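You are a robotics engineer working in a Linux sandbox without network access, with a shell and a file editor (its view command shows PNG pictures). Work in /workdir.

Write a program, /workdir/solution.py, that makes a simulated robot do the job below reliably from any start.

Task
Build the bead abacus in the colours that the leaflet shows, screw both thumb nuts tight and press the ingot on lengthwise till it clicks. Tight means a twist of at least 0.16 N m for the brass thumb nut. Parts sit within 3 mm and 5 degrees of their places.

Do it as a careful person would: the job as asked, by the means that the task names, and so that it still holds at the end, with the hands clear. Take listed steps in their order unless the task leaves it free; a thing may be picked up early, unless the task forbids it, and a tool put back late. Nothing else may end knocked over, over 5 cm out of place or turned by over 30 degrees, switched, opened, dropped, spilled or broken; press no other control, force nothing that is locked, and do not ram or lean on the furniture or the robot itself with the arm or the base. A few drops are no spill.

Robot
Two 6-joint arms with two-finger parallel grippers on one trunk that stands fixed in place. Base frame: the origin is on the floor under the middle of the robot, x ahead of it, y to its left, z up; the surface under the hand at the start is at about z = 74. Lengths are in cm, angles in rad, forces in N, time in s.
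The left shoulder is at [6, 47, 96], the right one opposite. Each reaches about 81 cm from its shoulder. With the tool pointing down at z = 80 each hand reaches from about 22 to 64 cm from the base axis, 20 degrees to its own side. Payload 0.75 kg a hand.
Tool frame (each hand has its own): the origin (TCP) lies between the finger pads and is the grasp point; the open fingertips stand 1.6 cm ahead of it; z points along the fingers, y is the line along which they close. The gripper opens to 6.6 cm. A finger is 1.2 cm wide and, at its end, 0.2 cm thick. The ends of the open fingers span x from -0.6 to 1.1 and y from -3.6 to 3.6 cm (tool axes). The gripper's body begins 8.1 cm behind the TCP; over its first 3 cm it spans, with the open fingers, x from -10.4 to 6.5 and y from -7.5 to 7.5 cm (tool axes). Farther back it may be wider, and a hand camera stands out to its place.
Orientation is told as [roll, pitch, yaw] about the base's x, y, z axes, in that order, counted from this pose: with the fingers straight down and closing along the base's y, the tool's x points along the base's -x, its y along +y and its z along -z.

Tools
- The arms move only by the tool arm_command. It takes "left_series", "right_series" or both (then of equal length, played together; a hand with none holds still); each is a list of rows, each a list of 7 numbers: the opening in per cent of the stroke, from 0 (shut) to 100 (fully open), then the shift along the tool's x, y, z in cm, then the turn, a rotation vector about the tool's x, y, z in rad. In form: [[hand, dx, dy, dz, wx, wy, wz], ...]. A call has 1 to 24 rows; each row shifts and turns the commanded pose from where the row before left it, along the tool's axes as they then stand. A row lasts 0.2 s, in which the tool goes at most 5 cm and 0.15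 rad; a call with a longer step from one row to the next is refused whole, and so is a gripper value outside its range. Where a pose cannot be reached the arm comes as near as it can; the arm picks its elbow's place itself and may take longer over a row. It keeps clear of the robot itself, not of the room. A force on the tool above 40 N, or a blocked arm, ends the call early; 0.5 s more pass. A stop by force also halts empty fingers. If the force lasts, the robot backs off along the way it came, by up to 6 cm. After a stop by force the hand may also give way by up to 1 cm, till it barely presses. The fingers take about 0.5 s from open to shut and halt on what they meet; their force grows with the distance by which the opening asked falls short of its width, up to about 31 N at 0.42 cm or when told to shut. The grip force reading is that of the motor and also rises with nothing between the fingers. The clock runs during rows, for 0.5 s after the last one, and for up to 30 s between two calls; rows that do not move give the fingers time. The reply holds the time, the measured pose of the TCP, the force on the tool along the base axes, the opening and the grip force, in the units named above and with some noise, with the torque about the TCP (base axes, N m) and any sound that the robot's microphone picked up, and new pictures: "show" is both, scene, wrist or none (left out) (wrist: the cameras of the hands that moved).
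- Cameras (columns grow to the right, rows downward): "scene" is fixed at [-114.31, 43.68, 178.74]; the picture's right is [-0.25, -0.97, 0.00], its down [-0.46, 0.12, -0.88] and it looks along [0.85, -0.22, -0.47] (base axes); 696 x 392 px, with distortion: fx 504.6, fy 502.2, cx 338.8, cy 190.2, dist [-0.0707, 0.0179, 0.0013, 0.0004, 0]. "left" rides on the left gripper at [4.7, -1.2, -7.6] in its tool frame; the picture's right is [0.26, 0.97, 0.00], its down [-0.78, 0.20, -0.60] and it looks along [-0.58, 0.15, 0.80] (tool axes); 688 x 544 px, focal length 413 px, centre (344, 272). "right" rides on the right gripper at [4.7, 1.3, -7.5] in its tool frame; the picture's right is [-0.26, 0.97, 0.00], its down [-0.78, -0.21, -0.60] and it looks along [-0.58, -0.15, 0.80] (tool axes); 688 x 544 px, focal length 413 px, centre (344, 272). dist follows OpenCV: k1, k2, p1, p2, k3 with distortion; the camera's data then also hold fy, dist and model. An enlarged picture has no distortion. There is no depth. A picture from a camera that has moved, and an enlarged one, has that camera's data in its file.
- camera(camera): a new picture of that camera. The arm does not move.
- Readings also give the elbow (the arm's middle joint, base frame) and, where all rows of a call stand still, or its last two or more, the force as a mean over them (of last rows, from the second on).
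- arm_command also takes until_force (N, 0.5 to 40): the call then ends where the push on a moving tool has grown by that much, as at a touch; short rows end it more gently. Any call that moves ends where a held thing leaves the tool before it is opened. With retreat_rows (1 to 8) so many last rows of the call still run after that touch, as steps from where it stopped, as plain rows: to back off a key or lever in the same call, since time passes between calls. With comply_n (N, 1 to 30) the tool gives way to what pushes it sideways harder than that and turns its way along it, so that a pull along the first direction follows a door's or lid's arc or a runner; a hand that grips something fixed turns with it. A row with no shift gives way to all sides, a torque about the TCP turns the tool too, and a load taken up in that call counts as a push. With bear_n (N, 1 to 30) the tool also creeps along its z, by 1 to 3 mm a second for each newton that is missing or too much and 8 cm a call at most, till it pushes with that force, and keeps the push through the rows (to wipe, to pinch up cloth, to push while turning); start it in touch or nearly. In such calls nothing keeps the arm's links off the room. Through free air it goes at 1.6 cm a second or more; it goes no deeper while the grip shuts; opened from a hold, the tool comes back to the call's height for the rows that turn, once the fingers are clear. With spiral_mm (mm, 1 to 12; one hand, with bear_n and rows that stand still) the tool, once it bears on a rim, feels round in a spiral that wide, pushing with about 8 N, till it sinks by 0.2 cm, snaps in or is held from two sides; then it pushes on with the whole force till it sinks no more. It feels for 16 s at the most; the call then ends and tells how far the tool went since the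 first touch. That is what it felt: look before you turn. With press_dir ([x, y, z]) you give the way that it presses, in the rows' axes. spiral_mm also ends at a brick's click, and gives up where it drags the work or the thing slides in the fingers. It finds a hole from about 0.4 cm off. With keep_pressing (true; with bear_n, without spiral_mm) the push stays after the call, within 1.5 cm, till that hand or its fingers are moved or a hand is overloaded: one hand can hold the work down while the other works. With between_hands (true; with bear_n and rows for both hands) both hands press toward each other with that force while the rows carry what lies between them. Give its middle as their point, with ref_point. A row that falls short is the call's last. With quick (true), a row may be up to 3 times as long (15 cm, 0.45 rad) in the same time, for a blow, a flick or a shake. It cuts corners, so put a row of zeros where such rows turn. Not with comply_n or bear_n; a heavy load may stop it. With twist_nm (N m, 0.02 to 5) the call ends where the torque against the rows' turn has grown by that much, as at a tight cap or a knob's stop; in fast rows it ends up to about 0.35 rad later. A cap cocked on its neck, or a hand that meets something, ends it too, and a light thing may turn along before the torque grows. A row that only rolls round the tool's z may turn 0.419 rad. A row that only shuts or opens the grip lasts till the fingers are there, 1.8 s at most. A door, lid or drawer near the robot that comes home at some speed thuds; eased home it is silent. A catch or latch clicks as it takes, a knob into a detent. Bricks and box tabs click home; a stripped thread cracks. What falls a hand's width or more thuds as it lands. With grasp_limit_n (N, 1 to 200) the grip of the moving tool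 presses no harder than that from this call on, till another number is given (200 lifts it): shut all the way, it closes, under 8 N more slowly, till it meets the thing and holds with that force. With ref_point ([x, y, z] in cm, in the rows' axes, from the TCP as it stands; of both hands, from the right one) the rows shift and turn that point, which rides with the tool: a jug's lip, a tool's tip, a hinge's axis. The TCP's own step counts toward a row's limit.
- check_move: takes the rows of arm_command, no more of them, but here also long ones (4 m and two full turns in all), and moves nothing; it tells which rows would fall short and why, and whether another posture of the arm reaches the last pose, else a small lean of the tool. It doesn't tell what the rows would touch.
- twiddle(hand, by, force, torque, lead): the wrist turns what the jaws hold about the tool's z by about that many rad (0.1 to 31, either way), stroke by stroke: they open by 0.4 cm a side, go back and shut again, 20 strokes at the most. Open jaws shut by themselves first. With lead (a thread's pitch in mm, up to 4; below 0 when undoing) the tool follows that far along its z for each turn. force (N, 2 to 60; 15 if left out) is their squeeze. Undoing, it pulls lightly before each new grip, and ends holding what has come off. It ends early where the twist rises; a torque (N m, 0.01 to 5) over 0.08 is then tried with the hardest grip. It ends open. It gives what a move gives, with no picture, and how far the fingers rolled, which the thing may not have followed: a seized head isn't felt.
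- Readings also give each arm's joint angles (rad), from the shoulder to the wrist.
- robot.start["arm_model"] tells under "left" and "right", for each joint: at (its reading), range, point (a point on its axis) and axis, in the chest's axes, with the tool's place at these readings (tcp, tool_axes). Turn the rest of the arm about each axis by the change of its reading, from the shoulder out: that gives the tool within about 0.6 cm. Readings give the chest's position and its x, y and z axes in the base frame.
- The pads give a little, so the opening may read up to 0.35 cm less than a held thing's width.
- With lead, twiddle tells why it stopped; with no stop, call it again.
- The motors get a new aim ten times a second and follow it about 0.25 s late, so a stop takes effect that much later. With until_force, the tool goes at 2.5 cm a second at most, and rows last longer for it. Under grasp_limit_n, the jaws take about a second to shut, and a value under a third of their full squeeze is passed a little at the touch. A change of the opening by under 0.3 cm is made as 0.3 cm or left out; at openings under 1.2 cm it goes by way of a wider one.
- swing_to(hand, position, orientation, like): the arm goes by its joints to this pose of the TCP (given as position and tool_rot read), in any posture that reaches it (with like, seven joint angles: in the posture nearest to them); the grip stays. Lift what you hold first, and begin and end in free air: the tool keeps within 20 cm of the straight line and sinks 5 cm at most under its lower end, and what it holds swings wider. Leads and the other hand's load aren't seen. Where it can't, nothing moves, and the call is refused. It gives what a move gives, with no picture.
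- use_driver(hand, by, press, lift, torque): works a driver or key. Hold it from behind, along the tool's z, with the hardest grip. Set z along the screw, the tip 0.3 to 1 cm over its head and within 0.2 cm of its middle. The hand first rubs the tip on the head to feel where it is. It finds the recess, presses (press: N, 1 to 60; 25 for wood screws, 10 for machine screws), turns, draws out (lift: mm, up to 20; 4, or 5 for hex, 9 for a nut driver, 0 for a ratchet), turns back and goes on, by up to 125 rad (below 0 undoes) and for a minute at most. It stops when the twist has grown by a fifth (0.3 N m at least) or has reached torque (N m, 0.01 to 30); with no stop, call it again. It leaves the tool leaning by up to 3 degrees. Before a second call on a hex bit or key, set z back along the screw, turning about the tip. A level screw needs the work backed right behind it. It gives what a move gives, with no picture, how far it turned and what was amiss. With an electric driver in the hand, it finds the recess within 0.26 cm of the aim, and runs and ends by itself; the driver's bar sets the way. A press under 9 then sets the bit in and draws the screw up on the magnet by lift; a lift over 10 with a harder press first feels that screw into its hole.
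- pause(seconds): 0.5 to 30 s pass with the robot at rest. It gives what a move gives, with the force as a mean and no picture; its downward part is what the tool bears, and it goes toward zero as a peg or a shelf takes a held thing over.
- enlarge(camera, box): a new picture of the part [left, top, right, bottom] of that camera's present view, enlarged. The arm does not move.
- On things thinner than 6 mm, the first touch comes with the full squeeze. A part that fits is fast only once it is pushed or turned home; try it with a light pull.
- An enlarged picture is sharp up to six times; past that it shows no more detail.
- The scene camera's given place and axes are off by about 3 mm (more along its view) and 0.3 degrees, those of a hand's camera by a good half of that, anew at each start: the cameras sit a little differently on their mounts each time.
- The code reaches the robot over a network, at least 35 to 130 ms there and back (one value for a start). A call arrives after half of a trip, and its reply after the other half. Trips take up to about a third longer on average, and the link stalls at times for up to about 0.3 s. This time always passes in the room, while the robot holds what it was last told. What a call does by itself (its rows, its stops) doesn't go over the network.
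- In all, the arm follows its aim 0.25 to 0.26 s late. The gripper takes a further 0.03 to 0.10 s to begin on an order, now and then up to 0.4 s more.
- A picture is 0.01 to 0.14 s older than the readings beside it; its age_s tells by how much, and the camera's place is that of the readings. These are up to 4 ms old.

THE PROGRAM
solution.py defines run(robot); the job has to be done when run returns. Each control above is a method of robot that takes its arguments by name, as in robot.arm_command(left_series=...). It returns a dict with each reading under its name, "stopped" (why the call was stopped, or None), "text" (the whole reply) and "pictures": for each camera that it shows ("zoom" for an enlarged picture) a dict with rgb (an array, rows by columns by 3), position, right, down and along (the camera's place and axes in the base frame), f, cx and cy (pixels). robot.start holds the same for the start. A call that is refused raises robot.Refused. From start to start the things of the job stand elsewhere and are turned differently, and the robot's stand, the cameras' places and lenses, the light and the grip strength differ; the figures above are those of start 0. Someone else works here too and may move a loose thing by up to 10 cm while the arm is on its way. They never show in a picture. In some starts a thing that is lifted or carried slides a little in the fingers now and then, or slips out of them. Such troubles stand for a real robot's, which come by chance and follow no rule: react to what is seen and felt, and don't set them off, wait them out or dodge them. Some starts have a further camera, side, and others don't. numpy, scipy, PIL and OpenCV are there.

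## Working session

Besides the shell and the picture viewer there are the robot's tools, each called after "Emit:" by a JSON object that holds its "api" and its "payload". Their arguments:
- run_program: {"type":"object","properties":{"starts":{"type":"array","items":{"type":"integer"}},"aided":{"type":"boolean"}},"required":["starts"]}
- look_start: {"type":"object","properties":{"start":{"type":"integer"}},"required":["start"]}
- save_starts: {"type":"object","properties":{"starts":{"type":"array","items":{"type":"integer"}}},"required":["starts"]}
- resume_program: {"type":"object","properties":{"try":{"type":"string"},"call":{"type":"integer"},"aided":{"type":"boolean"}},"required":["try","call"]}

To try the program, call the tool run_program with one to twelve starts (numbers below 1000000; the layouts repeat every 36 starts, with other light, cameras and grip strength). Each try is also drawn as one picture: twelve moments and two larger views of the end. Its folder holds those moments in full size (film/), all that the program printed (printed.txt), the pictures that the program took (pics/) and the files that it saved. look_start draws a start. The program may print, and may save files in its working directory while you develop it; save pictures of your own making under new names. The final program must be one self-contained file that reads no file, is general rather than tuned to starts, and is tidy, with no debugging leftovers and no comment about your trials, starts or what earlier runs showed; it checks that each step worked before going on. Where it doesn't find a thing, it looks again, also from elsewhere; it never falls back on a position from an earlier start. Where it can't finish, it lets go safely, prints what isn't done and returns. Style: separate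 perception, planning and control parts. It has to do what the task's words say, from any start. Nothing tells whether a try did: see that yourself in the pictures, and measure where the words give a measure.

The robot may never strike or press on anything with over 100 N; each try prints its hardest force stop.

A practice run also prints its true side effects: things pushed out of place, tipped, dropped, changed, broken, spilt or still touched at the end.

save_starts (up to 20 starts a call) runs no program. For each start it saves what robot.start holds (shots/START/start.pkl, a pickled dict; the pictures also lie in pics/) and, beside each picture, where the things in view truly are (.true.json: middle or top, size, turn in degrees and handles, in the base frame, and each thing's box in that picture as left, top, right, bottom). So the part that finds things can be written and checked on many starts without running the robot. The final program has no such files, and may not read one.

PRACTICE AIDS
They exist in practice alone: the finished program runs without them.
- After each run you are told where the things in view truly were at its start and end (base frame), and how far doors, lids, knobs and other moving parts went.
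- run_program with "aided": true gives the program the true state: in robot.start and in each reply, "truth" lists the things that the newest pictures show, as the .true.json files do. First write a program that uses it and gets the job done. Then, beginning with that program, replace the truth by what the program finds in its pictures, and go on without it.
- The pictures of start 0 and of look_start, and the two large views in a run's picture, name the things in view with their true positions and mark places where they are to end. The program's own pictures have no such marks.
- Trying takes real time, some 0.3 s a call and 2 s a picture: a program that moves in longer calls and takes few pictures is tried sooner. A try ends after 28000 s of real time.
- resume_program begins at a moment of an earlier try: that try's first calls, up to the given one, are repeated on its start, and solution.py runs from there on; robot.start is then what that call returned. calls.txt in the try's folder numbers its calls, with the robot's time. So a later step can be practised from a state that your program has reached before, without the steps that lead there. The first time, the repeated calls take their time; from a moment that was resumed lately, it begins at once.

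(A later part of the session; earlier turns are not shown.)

```bash
cd /workdir && wc -l src/*.py && ls runs | tail -20
```

```text
   20 src/a_head.py
  128 src/b_geometry.py
  119 src/c_shapes.py
  178 src/d_view.py
  177 src/e_finding.py
  144 src/f_scene.py
   72 src/f_seen_close.py
  465 src/g_planning.py
  217 src/h_arm.py
  277 src/i_hand.py
  194 src/j_job.py
 1991 total
013_start23
014_start23
015_start100
015_start39
015_start41
015_start49
015_start50
015_start54
015_start68
015_start71
016_start100
017_start100
018_start1
018_start10
018_start3
018_start5
018_start7
018_start8
019_start3
020_start3
```

```bash
cd /workdir && cat src/i_hand.py
```

```text
# ---------------------------------------------------------------- control: handling the parts

TIGHT = 0.27            # N m beyond the wrist's own friction; the job asks for 0.16
PITCH = 0.1             # of the studs' thread
SNAP_FORCE = 33.0       # N, the hardest push on the ingot


class Hand:
    """What one arm does with the parts. Every action checks its outcome or raises a Setback."""

    def __init__(self, arm, scene):
        self.arm, self.scene = arm, scene
        self.held = None            # the part in the fingers, with its pose in the tool frame

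    def travel(self, tool):
        arm, scene = self.arm, self.scene
        balls = hand_balls(arm.sign, max(arm.opening, arm.width))
        if self.held:
            balls = np.vstack([balls, part_balls(self.held.kind, self.held.pose)])
        heavy = self.held is not None and self.held.kind == "foot"
        room = Room(scene, without=scene.foot if heavy else None)
        way = room.route(arm.model, arm.q, arm.joints_for(tool), balls)
        if way is None:
            raise Setback(f"the {arm.side} arm has no clear way")
        arm.follow(way, speed=0.35 if heavy else 0.8 if self.held else 1.0)

    def rise(self, height, speed=0.3):
        self.arm.move(shifted(self.arm.pose, UP * height), speed)

    def settle(self, tool, point, heights):
        """Brings a point of the tool near its place, within the given heights above it."""
        for _ in range(4):
            self.arm.move(tool, speed=0.25)
            miss = apply(self.arm.pose, point) - apply(tool, point)
            if norm(miss[:2]) < 0.45 and heights[0] < miss[2] < heights[1]:
                return
            if miss[2] > 0.8:
                break
        if norm(miss) > 0.7:
            raise Setback(f"the {self.arm.side} hand doesn't get to where it should")

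    def close_on(self, kind):
        self.arm.grip(0.0)
        if abs(self.arm.width - grip_width(kind)) > 0.35:
            raise Setback(f"the fingers didn't close on the {kind}")

    def let_go(self, room=0.8):
        self.arm.relax()
        self.arm.grip(min(self.arm.width + room, FULL_OPENING))
        self.held = None

    # picking up and setting down

    def perform(self, task):
        """Carries out a task; if it fails with the part in hand, puts that back first."""
        unladen, origin = self.arm.bias, None
        try:
            origin = self.pick(task.part, task.tool)
            self.rise(LIFT, speed=0.2)
            if task.slot:
                self.fit(task.slot)
            else:
                self.set_down(task.drop, unladen)
                task.part.pose = task.goal
                self.scene.parts += [task.part] * (task.part is not self.scene.foot)
        except Lost:
            raise
        except Setback:
            if origin is None:
                self.scene.misses.append(task.tool)
            elif self.held and self.arm.width > 0.3:
                self.rise(2.0)
                self.set_down(origin, unladen)
            raise

    def refasten(self, task):
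        """Grips a part that already stands on its pin, and fastens it."""
        self.pick(task.part, task.tool)
        self.finish(task.slot, self.scene.foot.pose)

    def pick(self, part, tool):
        """Grips a part that a close look has confirmed; returns the tool's pose."""
        arm, scene = self.arm, self.scene
        held = inv(tool) @ part.pose
        arm.opening = opening_for(part.kind)
        self.travel(backed_off(tool, LOOK_BACK))
        view = arm.view()
        found = locate_foot(view, scene) if part is scene.foot else locate_part(view, scene, part)
        if found is None:
            raise Setback(f"the {part.kind} part isn't where it was")
        tool = upright(*found[:3, 3], yaw_of(found)) @ inv(held)
        arm.move(backed_off(tool, 2.2))
        self.settle(tool, (0, 0, 1), heights=(-0.4, 0.2))
        arm.aim(tool, (0, 0, 1), tolerance=(0.15, 0.03))
        self.close_on(part.kind)
        held = inv(arm.pose) @ found
        held[1, 3] = 0.0
        self.held = Part(part.kind, held)
        if part is not scene.foot:
            self.measure_hold(arm.view())
        scene.parts = [other for other in scene.parts if other is not part]
        return arm.pose

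    def set_down(self, tool, unladen):
        """The last bit goes by the command that suits an empty hand, so the table takes the load."""
        arm = self.arm
        self.travel(shifted(tool, LIFT * UP))
        arm.move(shifted(tool, 1.3 * UP), speed=0.2)
        if self.held.kind == "foot":
            arm.bias = unladen
        arm.move(tool, speed=0.1, free=False)
        if arm.width < 0.3:
            raise Setback(f"the {self.held.kind} part was lost on the way")
        self.let_go(room=1.5)
        arm.move(backed_off(arm.pose, LOOK_BACK), speed=0.3)

    # putting parts on the pins

    def measure_hold(self, view):
        held = locate_held(view, self.arm.pose, self.held)
        if held is None:
            raise Setback(f"the {self.held.kind} part doesn't show between the fingers")
        self.held.pose = held

    def measure_foot(self, view, reach):
        """The foot's pose in this view, past the held part."""
        foot = locate_foot(view, self.scene, [(self.held.body[0], self.arm.pose @ self.held.pose)], reach)
        if foot is not None:
            self.scene.place_foot(foot)
        return foot

    def height_in(self, foot):
        """How high the held part's underside is in the foot."""
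        return (inv(foot) @ self.arm.pose @ self.held.pose)[2, 3]

    def fit(self, slot):
        arm, scene, tried = self.arm, self.scene, []
        for _ in range(4):
            (tool,), (cost,) = fittings(arm, slot, self.held.pose[None], Room(scene))
            sighting = plan_sighting(arm, scene, slot, tool, self.held.pose, tried)
            if cost == np.inf or sighting is None:
                break
            tried.append(sighting)
            self.travel(sighting)
            view = arm.view()
            self.measure_hold(view)
            foot = self.measure_foot(view, reach=2)
            if foot is None and len(tried) > 1:
                raise Setback("the foot isn't where it was")
            if foot is not None and (foot := self.thread(slot, foot)) is not None:
                return self.finish(slot, foot)
            scene.misses.append(tool)
        raise Setback(f"the {slot.kind} part doesn't go on its pin")

    def thread(self, slot, foot):
        """Lowers the held part over its pin's tip. Returns the foot's pose, or None after a miss."""
        arm, tip = self.arm, tip_of(slot)

        def goal(height):
            return over_pin(slot, foot, height, arm.pose, self.held.pose)

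        arm.move(goal(max(tip + 1.5, 18.3)))
        self.settle(goal(tip + 0.65), self.held.pose[:3, 3], heights=(-0.35, 0.5))
        view = arm.view()
        self.measure_hold(view)
        closer = None if slot.kind in BARS else self.measure_foot(view, reach=0)
        foot = foot if closer is None else closer
        point = self.held.pose[:3, 3]
        arm.aim(goal(tip), point, tolerance=(0.08, 0.1 if slot.kind in ROUND else 0.012), sinking=True)
        depth, enough = {"nut": (0.6, -0.05), "ingot": (0.8, 0.35)}.get(slot.kind, (1.0, 0.45))
        arm.sink(self.height_in(foot) - tip + depth, point)
        self.measure_hold(arm.view())
        if self.height_in(foot) < tip - enough:
            return foot
        self.rise(2.0)
        return None

    def finish(self, slot, foot):
        """Takes a threaded part home, fastens it if it is one to be fastened, and withdraws."""
        arm = self.arm
        if slot.kind == "nut":
            self.screw()
        elif slot.kind == "ingot":
            self.snap(slot, foot)
        elif slot.kind in BARS:
            self.slide_down(slot, foot)
        else:
            arm.sink(max(self.height_in(foot) - release_height(slot), 0.0))
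        self.let_go()
        self.scene.mounted.append(slot)
        self.withdraw()

    def withdraw(self):
        """Straight up, till the fingertips are above the abacus."""
        height = self.scene.table + RAIL_TOP + 5.5 - self.arm.pose[2, 3]
        for _ in range(steps := int(np.ceil(height / 5))):
            self.rise(height / steps)

    def slide_down(self, slot, foot):
        seat, point = release_height(slot), self.held.pose[:3, 3]
        for _ in range(12):
            if self.height_in(foot) < seat + 0.25:
                return
            goal = over_pin(slot, foot, max(self.height_in(foot) - 1.2, seat), self.arm.pose, self.held.pose)
            self.arm.move(goal, speed=0.1, free=False)
            self.arm.aim(goal, point, tolerance=(0.15, 0.015))
        self.rise(tip_of(slot) - self.height_in(foot))
        raise Setback(f"the {slot.kind} sticks on the way down")

    def snap(self, slot, foot):
        arm = self.arm
        goal = over_pin(slot, foot, self.height_in(foot), arm.pose, self.held.pose)
        arm.aim(goal, self.held.pose[:3, 3], tolerance=(0.12, 0.015))
        arm.sounds, over, self.held = "", arm.pose[:2, 3], None
        for _ in range(16):
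            arm.press(3.5, over)
            if "snap" in arm.sounds or "click" in arm.sounds:
                return
            if arm.push > SNAP_FORCE:
                break
        arm.relax()
        raise Setback("the ingot doesn't click")

    # screwing

    def take_nut(self, nut):
        """Winds the open hand back and grips the nut on its stud, right on the wrist's axis.

        Two looks from opposite sides cancel the camera's errors. Returns the nut's pose.
        """
        arm, offsets = self.arm, []
        for roll in (STROKE[0] + np.pi, STROKE[0]):
            arm.roll(roll - arm.rolled, per_row=0.38)
            seen = locate_nut(arm.view(), nut)
            if seen is not None:
                offsets.append(seen[:2, 3] - apply(arm.pose, (0, 0, 1))[:2])
        if not offsets:
            raise Setback("the nut doesn't show on its stud")
        nut = upright(*(apply(arm.pose, (0, 0, 1))[:2] + np.mean(offsets, 0)), nut[2, 3])
        tool = nut @ pose(UP * 2.1, tool_axes(yaw_of(arm.pose) + np.pi))
        if lean_of(arm.pose) > 0.03 or abs(arm.pose[2, 3] - tool[2, 3]) > 0.25:
            self.settle(tool, (0, 0, 1), heights=(-0.25, 0.25))
        arm.aim(tool, (0, 0, 1), tolerance=(0.08, 0.2))
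        self.close_on("nut")
        return nut

    def screw(self):
        """Turns the gripped nut down, stroke by stroke, till it is tight."""
        arm, frictions = self.arm, []
        nut, self.held = upright(*(arm.pose @ self.held.pose)[:3, 3]), None
        for _ in range(12):
            start = arm.rolled
            while arm.rolled < STROKE[1] - 0.1:
                stopped = arm.roll(min(1.8, STROKE[1] - arm.rolled), per_row=0.15, twist_nm=0.08)
                friction = np.median(frictions) if frictions else arm.twist
                if (stopped or arm.twist > friction + 0.1) and self.tighten(friction):
                    return
                frictions.append(arm.twist)
            self.let_go(room=1.5)
            nut = self.take_nut(shifted(nut, -UP * PITCH * (arm.rolled - start) / (2 * np.pi)))
        raise Setback("the nut doesn't come tight")

    def tighten(self, friction):
        """Small turns with the foot pinned to the table; returns whether the nut got tight."""
        arm, over = self.arm, self.arm.pose[:2, 3]
        for _ in range(4):
            if arm.push < 12:
                arm.press(4.0, over)
        for count in range(30):
            torque = arm.twist - friction
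            if torque > TIGHT:
                return True
            if arm.rolled > STROKE[1] + 0.3 or count > 4 and torque < 0.06:
                break
            arm.roll(np.clip((TIGHT + 0.05 - torque) / 10, 0.008, 0.03), per_row=0.1)
        arm.relax()
        return False
```

```bash
cd /workdir && cat src/j_job.py
```

```text
# ---------------------------------------------------------------- the job

TABLE = 74.0
KIT_SIZE = 20           # loose parts: fifteen beads, beam, rail, two nuts and the ingot
PATIENCE = 4            # attempts in a row that may get no further
STEP_NAMES = ["the first row of beads", "the second row of beads", "the third row of beads",
              "the fourth row of beads", "the beam", "the upper row of beads", "the top rail",
              "the thumb nuts", "the ingot"]


class Job:
    def __init__(self, robot):
        self.arms = [Arm(robot, side) for side in ("left", "right")]
        self.busy = None            # the one arm that isn't parked
        self.scene = None
        self.steps = None
        self.steps_done = 0
        self.rounds = 0
        self.calibrated = False

    def hand(self, arm):
        """This arm's hand, with the other one out of its way."""
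        if self.busy is not arm:
            self.park()
        self.busy = arm
        return Hand(arm, self.scene)

    def park(self):
        if arm := self.busy:
            arm.opening = FULL_OPENING
            Hand(arm, self.scene).travel(station(arm, *PARKED))
            self.busy = None

    def look(self, marks, facings, distances, bodies, tried):
        """A view of the marks from a place that hasn't been tried."""
        arms = sorted(self.arms, key=lambda arm: arm is not self.busy)
        plan = plan_look(arms, self.scene, marks, facings, distances, bodies, tried)
        if plan is None:
            raise Setback("there is no place to look from")
        arm, tool = plan
        hand = self.hand(arm)
        arm.opening = FULL_OPENING
        hand.travel(tool)
        view = arm.view()
        tried.append(view.eye)
        return view

    # taking stock

    def take_round(self):
        """Pictures of the whole table, as (arm, picture, joint readings)."""
        shots = []
        for arm in self.arms:
            arm.opening = FULL_OPENING
            arm.swing(station(arm, *PARKED))
        for arm in self.arms:
            for tool in round_of_views(arm, self.rounds):
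                arm.move(tool, speed=1.0)
                shots.append((arm, *arm.snapshot()))
            arm.move(station(arm, *PARKED), speed=1.0)
        self.rounds += 1
        return shots

    def calibrate(self, shots):
        for arm in self.arms:
            arm.mount = camera_mount([picture for a, picture, _ in shots if a is arm], arm.told_mount)
        offsets = calibrate([(arm.model, arm.mount, q, arm.view_of(picture, q))
                             for arm, picture, q in shots], TABLE)
        for arm in self.arms if offsets else ():
            arm.offsets = offsets[arm.model]
        self.calibrated = offsets is not None

    def survey(self):
        """Finds all things afresh; looks again from elsewhere while any is missing."""
        self.park()
        shots, known = [], self.scene
        for _ in range(2):
            shots += self.take_round()
            if not self.calibrated:
                self.calibrate(shots)
            views = [arm.view_of(picture, q) for arm, picture, q in shots]
            leaflet, foot = find_leaflet(views, TABLE), find_foot(views, TABLE)
            if not self.calibrated or leaflet is None or foot is None:
                continue
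            self.scene = Scene(views, TABLE, leaflet, foot, known)
            if len(self.scene.parts) + len(self.scene.mounted) >= KIT_SIZE:
                break
        if self.scene is known:
            raise Setback("the kit and its leaflet aren't to be seen")

    def read_steps(self):
        scene, views, tried = self.scene, [], []
        unread = BEAD_STEPS
        for _ in range(6):
            marks = on_sheet(scene.leaflet, np.vstack([unread + [side, 0] for side in (-5, 0, 4)]))
            views.append(self.look(marks, [(scene.leaflet @ SHEET)[:3, 2]], (32, 40),
                                   [(scene.shape_of(scene.foot), scene.foot.pose)], tried))
            rows = read_leaflet(views, scene.leaflet)
            unread = BEAD_STEPS[[row is None for row in rows]]
            if not len(unread):
                self.steps = steps_for(rows)
                return
        raise Setback("the leaflet can't be read")

    def inspect(self, slots):
        """The poses in the foot of the parts that show on these slots' pins, from one side or another."""
        scene, seen, tried = self.scene, {}, []
        for _ in range(3):
            unsure = [slot for slot in slots if slot not in seen or not is_seated(slot, seen[slot])]
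            if not unsure:
                break
            foot = scene.foot.pose
            marks = np.vstack([apply(foot @ slot.pose, rectangle(*SIZE[slot.kind]) * [0.6, 0.6, 1])
                               for slot in unsure])
            facings = [foot[:3, :3] @ [0, side * 0.7, 0.7] for side in (-1, 1)]
            view = self.look(marks, facings, (20, 27), [(scene.shape_of(scene.foot, slots), foot)], tried)
            foot = locate_foot(view, scene, reach=2)
            if foot is not None:
                scene.place_foot(foot)
                found = {slot: locate_mounted(view, scene, foot, slot) for slot in unsure}
                seen.update({slot: T for slot, T in found.items() if T is not None})
        return seen

    # building

    def planner(self):
        return Planner(self.arms, self.scene, sum(self.steps, []))

    def take_up(self, step):
        """Finds out whether parts that are missing from the table have got onto their pins."""
        scene = self.scene
        if len(scene.parts) + len(scene.mounted) >= KIT_SIZE:
            return
        for slot, seen in self.inspect([slot for slot in step if slot not in scene.mounted]).items():
            if slot.kind in FASTENED and (task := self.planner().plan_regrip(slot, seen)):
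                self.hand(task.arm).refasten(task)
            elif slot.kind not in FASTENED and is_seated(slot, seen):
                scene.mounted.append(slot)

    def build_step(self, step):
        for _ in range(25):
            if all(slot in self.scene.mounted for slot in step):
                break
            task = self.planner().next_task(step, self.busy)
            if task is None:
                raise Setback("a part is missing or out of reach")
            self.hand(task.arm).perform(task)
            if task.part is self.scene.foot:
                self.survey()
        seen = self.inspect(step)
        amiss = [slot for slot in step if slot not in seen or not is_seated(slot, seen[slot])]
        if amiss:
            self.scene.mounted[:] = [slot for slot in self.scene.mounted if slot not in amiss]
            raise Setback("not all parts show in their places")

    def stand_clear(self):
        """Lets go of whatever is in the hand, and parks the arm."""
        if self.busy:
            hand = Hand(self.busy, self.scene)
            hand.let_go(room=0.8 * (self.busy.opening == 0))
            hand.rise(LIFT)
        self.park()

    @property
    def progress(self):
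        return self.steps_done + (len(self.scene.mounted) if self.scene else 0)

    def attempt(self):
        """Takes stock and builds on from where the work stands."""
        self.stand_clear()
        self.survey()
        if self.steps is None:
            self.read_steps()
        for step in self.steps[self.steps_done:]:
            self.take_up(step)
            self.build_step(step)
            self.steps_done += 1
        self.park()


def run(robot):
    job, furthest, patience = Job(robot), 0, PATIENCE
    while patience:
        try:
            job.attempt()
            print("The abacus is built, both nuts are tight and the ingot has clicked.")
            return
        except Setback as setback:
            print("Setback:", setback)
        patience = PATIENCE if job.progress > furthest else patience - 1
        furthest = max(furthest, job.progress)
    with suppress(Setback):
        job.stand_clear()
    print("Not done:", ", ".join(STEP_NAMES[job.steps_done:]))
```

```bash
cd /workdir && cat src/h_arm.py src/f_seen_close.py src/a_head.py
```

```text
# ---------------------------------------------------------------- control: one arm


class Setback(Exception):
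    """A step did not go as it should; it may be tried again after a fresh look."""


class Lost(Setback):
    """A part has slipped out of the fingers."""


class Arm:
    """Drives one arm by its joints, allowing for their offsets, sag and friction."""
    PLAY = np.array([0.0055, 0.0113, 0.0072, 0.003, 0.001, 0.0055])     # half the friction band
    LEARNING = np.array([0.4, 0.6, 0.4, 0.3, 0.3, 0.3])
    STIFFNESS = np.array([130.0, 260.0, 230.0, 60.0, 80.0, 15.0])       # N m per rad
    SAG = 1e-4 * np.array([[0, 6.7, 0, 0, 0, 0], [0, 2.7, 3.2, 0, 0, 0], [0, 1.3, 1.7, 0, 3.0, 0]])
    ROW_SHIFT, ROW_TURN = 4.4, 0.135

    def __init__(self, robot, side):
        self.robot, self.side = robot, side
        self.sign = 1 if side == "left" else -1
        self.model = Kinematics(robot.start, side)
        self.reply = robot.start
        self.offsets = np.zeros(6)          # true joint angles minus their readings
        self.bias = np.zeros(6)             # how far they trail beyond sag and friction
        self.command = self._command_for(self.q)
        self.opening = FULL_OPENING
        self.first_picture = robot.start["pictures"][side]
        self.told_mount = inv(self.told_pose) @ camera_frame(self.first_picture)
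        self.mount = self.told_mount        # the camera in the tool frame
        self.sounds = ""

    # readings

    @property
    def told_pose(self):
        R = Rotation.from_euler("xyz", self.reply[self.side + "_tool_rot"]).as_matrix()
        return pose(self.reply[self.side + "_position"], R @ DOWN)

    @property
    def reading(self):
        listed = np.array(self.reply[self.side + "_joint angles"])[Kinematics.JOINTS]
        return self._joints_at(self.told_pose, listed)

    def _joints_at(self, T, about_these):
        exact = self.model.inverse(T)
        return exact if np.all(np.abs(exact - about_these) < 0.05) else about_these

    @property
    def q(self):
        return self.reading + self.offsets

    @property
    def pose(self):
        return self.model.forward(self.q)

    @property
    def width(self):
        return self.reply[self.side + "_gripper_width"]

    @property
    def push(self):
        """How hard the tool is pushed upward."""
        return self.reply.get(self.side + "_mean force", self.reply[self.side + "_wrist_force"])[2]

    @property
    def twist(self):
        """The torque with which the wrist turns the tool about its z axis."""
        return -self.told_pose[:3, 2] @ self.reply[self.side + "_moment"]

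    def snapshot(self):
        """A picture from this hand with the joint readings that belong to it."""
        picture = self.robot.camera(camera=self.side)["pictures"][self.side]
        return picture, self._joints_at(camera_frame(picture) @ inv(self.told_mount), self.reading)

    def view_of(self, picture, readings):
        tool = self.model.forward(readings + self.offsets)
        return View(picture, tool @ self.mount, [(finger_shape(self.width), tool)])

    def view(self):
        return self.view_of(*self.snapshot())

    # commands

    def _call(self, name, **arguments):
        try:
            self.reply = getattr(self.robot, name)(**arguments)
        except self.robot.Refused as refusal:
            raise Setback(f"a move of the {self.side} arm was refused: {refusal}") from None
        self.sounds += "".join(line for line in self.reply["text"].splitlines()
                               if line.startswith("heard"))
        stop = self.reply["stopped"]
        if stop:
            self.command = self.reading
            if "left the tool" in stop:
                raise Lost(f"a part slipped out of the {self.side} hand")
            if "twist_nm" not in arguments:
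                raise Setback(f"the {self.side} arm was {stop}")
        return stop

    def _send(self, steps, **options):
        """Plays rows of [shift, turn]; returns whether a rise in torque stopped them."""
        percent = float(np.clip(100 * self.opening / FULL_OPENING, 0, 100))
        rows = [[percent, *map(float, step)] for step in steps]
        return any(self._call("arm_command", **{self.side + "_series": rows[first:first + 24]}, **options)
                   for first in range(0, len(rows), 24))

    def _steps(self, start, end, speed):
        """Rows that take the commanded joints evenly from start to end, easing in and out."""
        def between(shares):
            T = self.model.forward(start + np.outer(shares, end - start))
            step = inv(T[:-1]) @ T[1:]
            return np.hstack([step[:, :3, 3], rotation_vector(step[:, :3, :3])])

        probe = between(np.linspace(0, 1, 17))
        rows = 16 / speed * max(norm(probe[:, :3], axis=1).max() / self.ROW_SHIFT,
                                norm(probe[:, 3:], axis=1).max() / self.ROW_TURN)
        sizes = [1.0] if rows < 0.4 else [0.5, *[1.0] * int(np.ceil(max(rows - 1.3, 0))), 0.55, 0.25]
        return list(between(np.append(0, np.cumsum(sizes)) / np.sum(sizes)))

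    def _drive(self, commands, speed, rest=1):
        steps = []
        for command in commands:
            steps += self._steps(self.command, command, speed)
            self.command = command
        self._send(steps + [np.zeros(6)] * rest)

    def _command_for(self, q, way=0):
        """The command that brings the joints to q when they come from the given directions."""
        elbow, wrist, tool = self.model.links(q)
        outward = about(2, q[0] * self.model.signs[0])[:, 0]
        levers = np.diff([self.model.shoulder, elbow, wrist, tool[:3, 3]], axis=0) @ outward
        return q - self.offsets - levers @ self.SAG + self.bias + self.PLAY * way

    def follow(self, path, speed=1.0, free=True):
        """Goes through joint angles in turn. In free air it learns how far the arm trails."""
        previous, command, commands = self.q, self.command, []
        for q in path:
            way = np.sign(q - previous) * (np.abs(q - previous) > 0.0015)
            command = np.where(way != 0, self._command_for(q, way), command)
            commands.append(command)
            before, previous = previous, q
        self._drive(commands, speed)
        if free:
            moved = (self.q - before) * way > 0.001
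            self.bias = self.bias + np.where(moved, self.LEARNING * np.clip(q - self.q, -0.015, 0.015),
                                             0.002 * way)

    def joints_for(self, tool):
        q = self.model.inverse(tool)
        if not np.all((q - self.offsets > self.model.low) & (q - self.offsets < self.model.high)):
            raise Setback(f"a pose is out of the {self.side} arm's reach")
        return q

    def move(self, tool, speed=0.5, free=True):
        """A short, nearly straight move."""
        self.follow([self.joints_for(tool)], speed, free)

    def swing(self, tool):
        """A move by the robot's own planner, which also puts the command beyond doubt."""
        command = self._command_for(self.joints_for(tool))
        T = self.model.forward(command)
        self._call("swing_to", hand=self.side, position=T[:3, 3].tolist(),
                   orientation=Rotation.from_matrix(T[:3, :3] @ DOWN).as_euler("xyz").tolist(),
                   like=np.insert(command, 2, 0.0).tolist())
        self.command = command

    def aim(self, goal, point, tolerance, sinking=False):
        """Sets a point of the tool over its place in the goal pose, and the tool's yaw as well.

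        Only the wrist moves, whose joints stick least. With `sinking` it allows for the
        sideways drift of `sink`. Returns how far off the point stays.
        """
        for tries_left in range(8, -1, -1):
            J = self.model.jacobian(self.q, point)
            miss = apply(goal, point) - apply(self.pose, point)
            miss = miss[:2] - sinking * J[:2, 1] / J[2, 1] * miss[2]
            turn = rotation_vector(goal[:3, :3] @ self.pose[:3, :3].T)[2]
            off = np.hypot(norm(miss), tolerance[0] / tolerance[1] * turn)
            if off < tolerance[0] or not tries_left:
                return off
            step = np.clip(np.linalg.solve(J[[0, 1, 5], 3:], [*miss, turn]), -0.1, 0.1)
            self.follow([self.q + np.append([0, 0, 0], step)])

    def sink(self, depth, point=(0, 0, 0)):
        """Lowers a point of the tool by the shoulder alone, so that no other joint can stray."""
        step = -depth / self.model.jacobian(self.q, point)[2, 1]
        self.follow([self.q + step * np.eye(6)[1]], speed=0.15, free=False)

    def press(self, force, over):
        """Presses down by `force` more, and steers the TCP back over the given place."""
        J = self.model.jacobian(self.q)
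        steer = np.linalg.solve(J, [*(over - self.pose[:2, 3]), 0, 0, 0, 0])
        self._drive([self.command - force * J[2] / 100 / self.STIFFNESS + 0.7 * steer], 0.15, rest=2)

    def relax(self):
        """Stops pushing and twisting: the command goes to where the arm is."""
        resting = self._command_for(self.q)
        strained = np.abs(self.command - resting) > self.PLAY + 0.006
        if strained.any():
            self._drive([np.where(strained, resting, self.command)], 0.3, rest=0)

    def roll(self, angle, per_row, **options):
        """Turns the tool about its z axis; returns whether a rise in torque stopped it."""
        rows = int(np.ceil(abs(angle) / per_row))
        self.command = self.command + np.eye(6)[5] * self.model.signs * angle
        return self._send([[0, 0, 0, 0, 0, angle / rows]] * rows + [np.zeros(6)], **options)

    @property
    def rolled(self):
        """How far the wrist is turned about the tool's z axis from the middle of its range."""
        return self.reading[5] * self.model.signs[5]

    def grip(self, opening):
        self.opening = opening
        self._send([np.zeros(6)] * 2)
# ---------------------------------------------------------------- perception: close up


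def search_pose(view, shape, expected, freedom, shifts, spread=8, **options):
    """Fits a shape from one start after another, till one fit is convincing."""
    best = Fit(expected)
    for shift in sorted(shifts, key=norm):
        fit = fit_pose(view, shape, shifted(expected, shift), freedom, spread=spread, **options)
        best = max(best, fit, key=lambda fit: fit.support * (fit.count >= 25))
        if best.support > 0.75:
            break
    return best


def looks_like(view, kind, T):
    """Whether a body whose outline fits has the right colour, rather than a rival's of its shape."""
    rivals = COLOURS if kind in COLOURS else (kind,)
    return material([view], (SHAPES[kind], T), (*rivals, "table")) == kind


def locate_part(view, scene, part):
    """A loose part's exact pose; None if it no longer lies where it did."""
    around = [(scene.shape_of(other), other.pose) for other in [scene.foot, *scene.parts]
              if other is not part and other.gap(part.xy) < 12]
    turn = {"ingot": 0.2, "beam": 0.05, "rail": 0.05}.get(part.kind, 0.0)
    fit = search_pose(view, SHAPES[part.kind], part.pose, np.array([0.5, 0.5, 0.06, 0, 0, turn]),
                      grid([-0.6, 0, 0.6], [-0.6, 0, 0.6], [0]), blockers=around)
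    return fit.pose if fit.support > 0.5 and looks_like(view, part.kind, fit.pose) else None


def locate_foot(view, scene, held=(), reach=1):
    """The foot's pose, as this view has it; None if it isn't within some mm times `reach`."""
    steps = 0.7 * np.arange(-reach, reach + 1)
    fit = search_pose(view, scene.shape_of(scene.foot), scene.foot.pose,
                      np.array([0.4, 0.4, 0.15, 0.005, 0.005, 0.03]), grid(steps, steps, [0]),
                      blockers=held)
    return fit.pose if fit.support > 0.55 and fit.count > 50 else None


def locate_held(view, tool, part):
    """The pose in the tool frame of a part between the fingers; None if it isn't there."""
    skew = 0.15 if part.kind == "ingot" else 0.02
    shifts = grid([-0.6, 0, 0.6], [0], [-0.5, 0, 0.5]) @ tool[:3, :3].T
    fit = search_pose(view, SHAPES[part.kind], tool @ part.pose,
                      np.array([0.3, 0.1, 0.2, 0.015, 0.05, skew]), shifts, axes=tool[:3, :3])
    return inv(tool) @ fit.pose if fit.support > 0.5 else None


def locate_nut(view, expected):
    """The pose of a nut on its stud, between the open fingers; None if it isn't there."""
    fit = search_pose(view, SHAPES["nut"], expected, np.array([0.4, 0.4, 0.15, 0, 0, 0]),
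                      grid([-0.35, 0, 0.35], [-0.35, 0, 0.35], [0]))
    return fit.pose if fit.support > 0.5 else None


def locate_mounted(view, scene, foot, slot):
    """The pose in the foot of a slot's part, if one of the right kind is on that pin.

    Nuts and the ingot are also looked for above their seats, where they stand till fastened.
    """
    heights = (0, 0.3, 0.6) if slot.kind in FASTENED else (0,)
    turn = 0.3 * (slot.kind == "ingot")
    fit = search_pose(view, SHAPES[slot.kind], foot @ slot.pose, np.array([0.1, 0.1, 0.15, 0, 0, turn]),
                      np.outer(heights, UP), spread=5,
                      blockers=[(scene.shape_of(scene.foot, but=[slot]), foot)])
    return inv(foot) @ fit.pose if fit.support > 0.5 and looks_like(view, slot.kind, fit.pose) else None


def is_seated(slot, seen):
    """Whether a part with this pose in the foot is within 3 mm and 5 degrees of its place."""
    off = inv(slot.pose) @ seen
    return norm(off[:3, 3]) < 0.3 and abs(yaw_of(off)) < rad(5)
"""Builds the bead abacus with two soft arms and their hand cameras.

Lengths are in cm, angles in rad, forces in N. The file has five parts: geometry,
the kit's shapes, perception, planning, control; the job itself comes last.
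"""
from collections import Counter
from contextlib import suppress
from dataclasses import dataclass, field
from functools import cached_property
from itertools import islice, product

import cv2
import numpy as np
from numpy.linalg import inv, norm
from scipy import ndimage
from scipy.optimize import least_squares
from scipy.spatial import ConvexHull
from scipy.spatial.transform import Rotation

rad = np.radians
```

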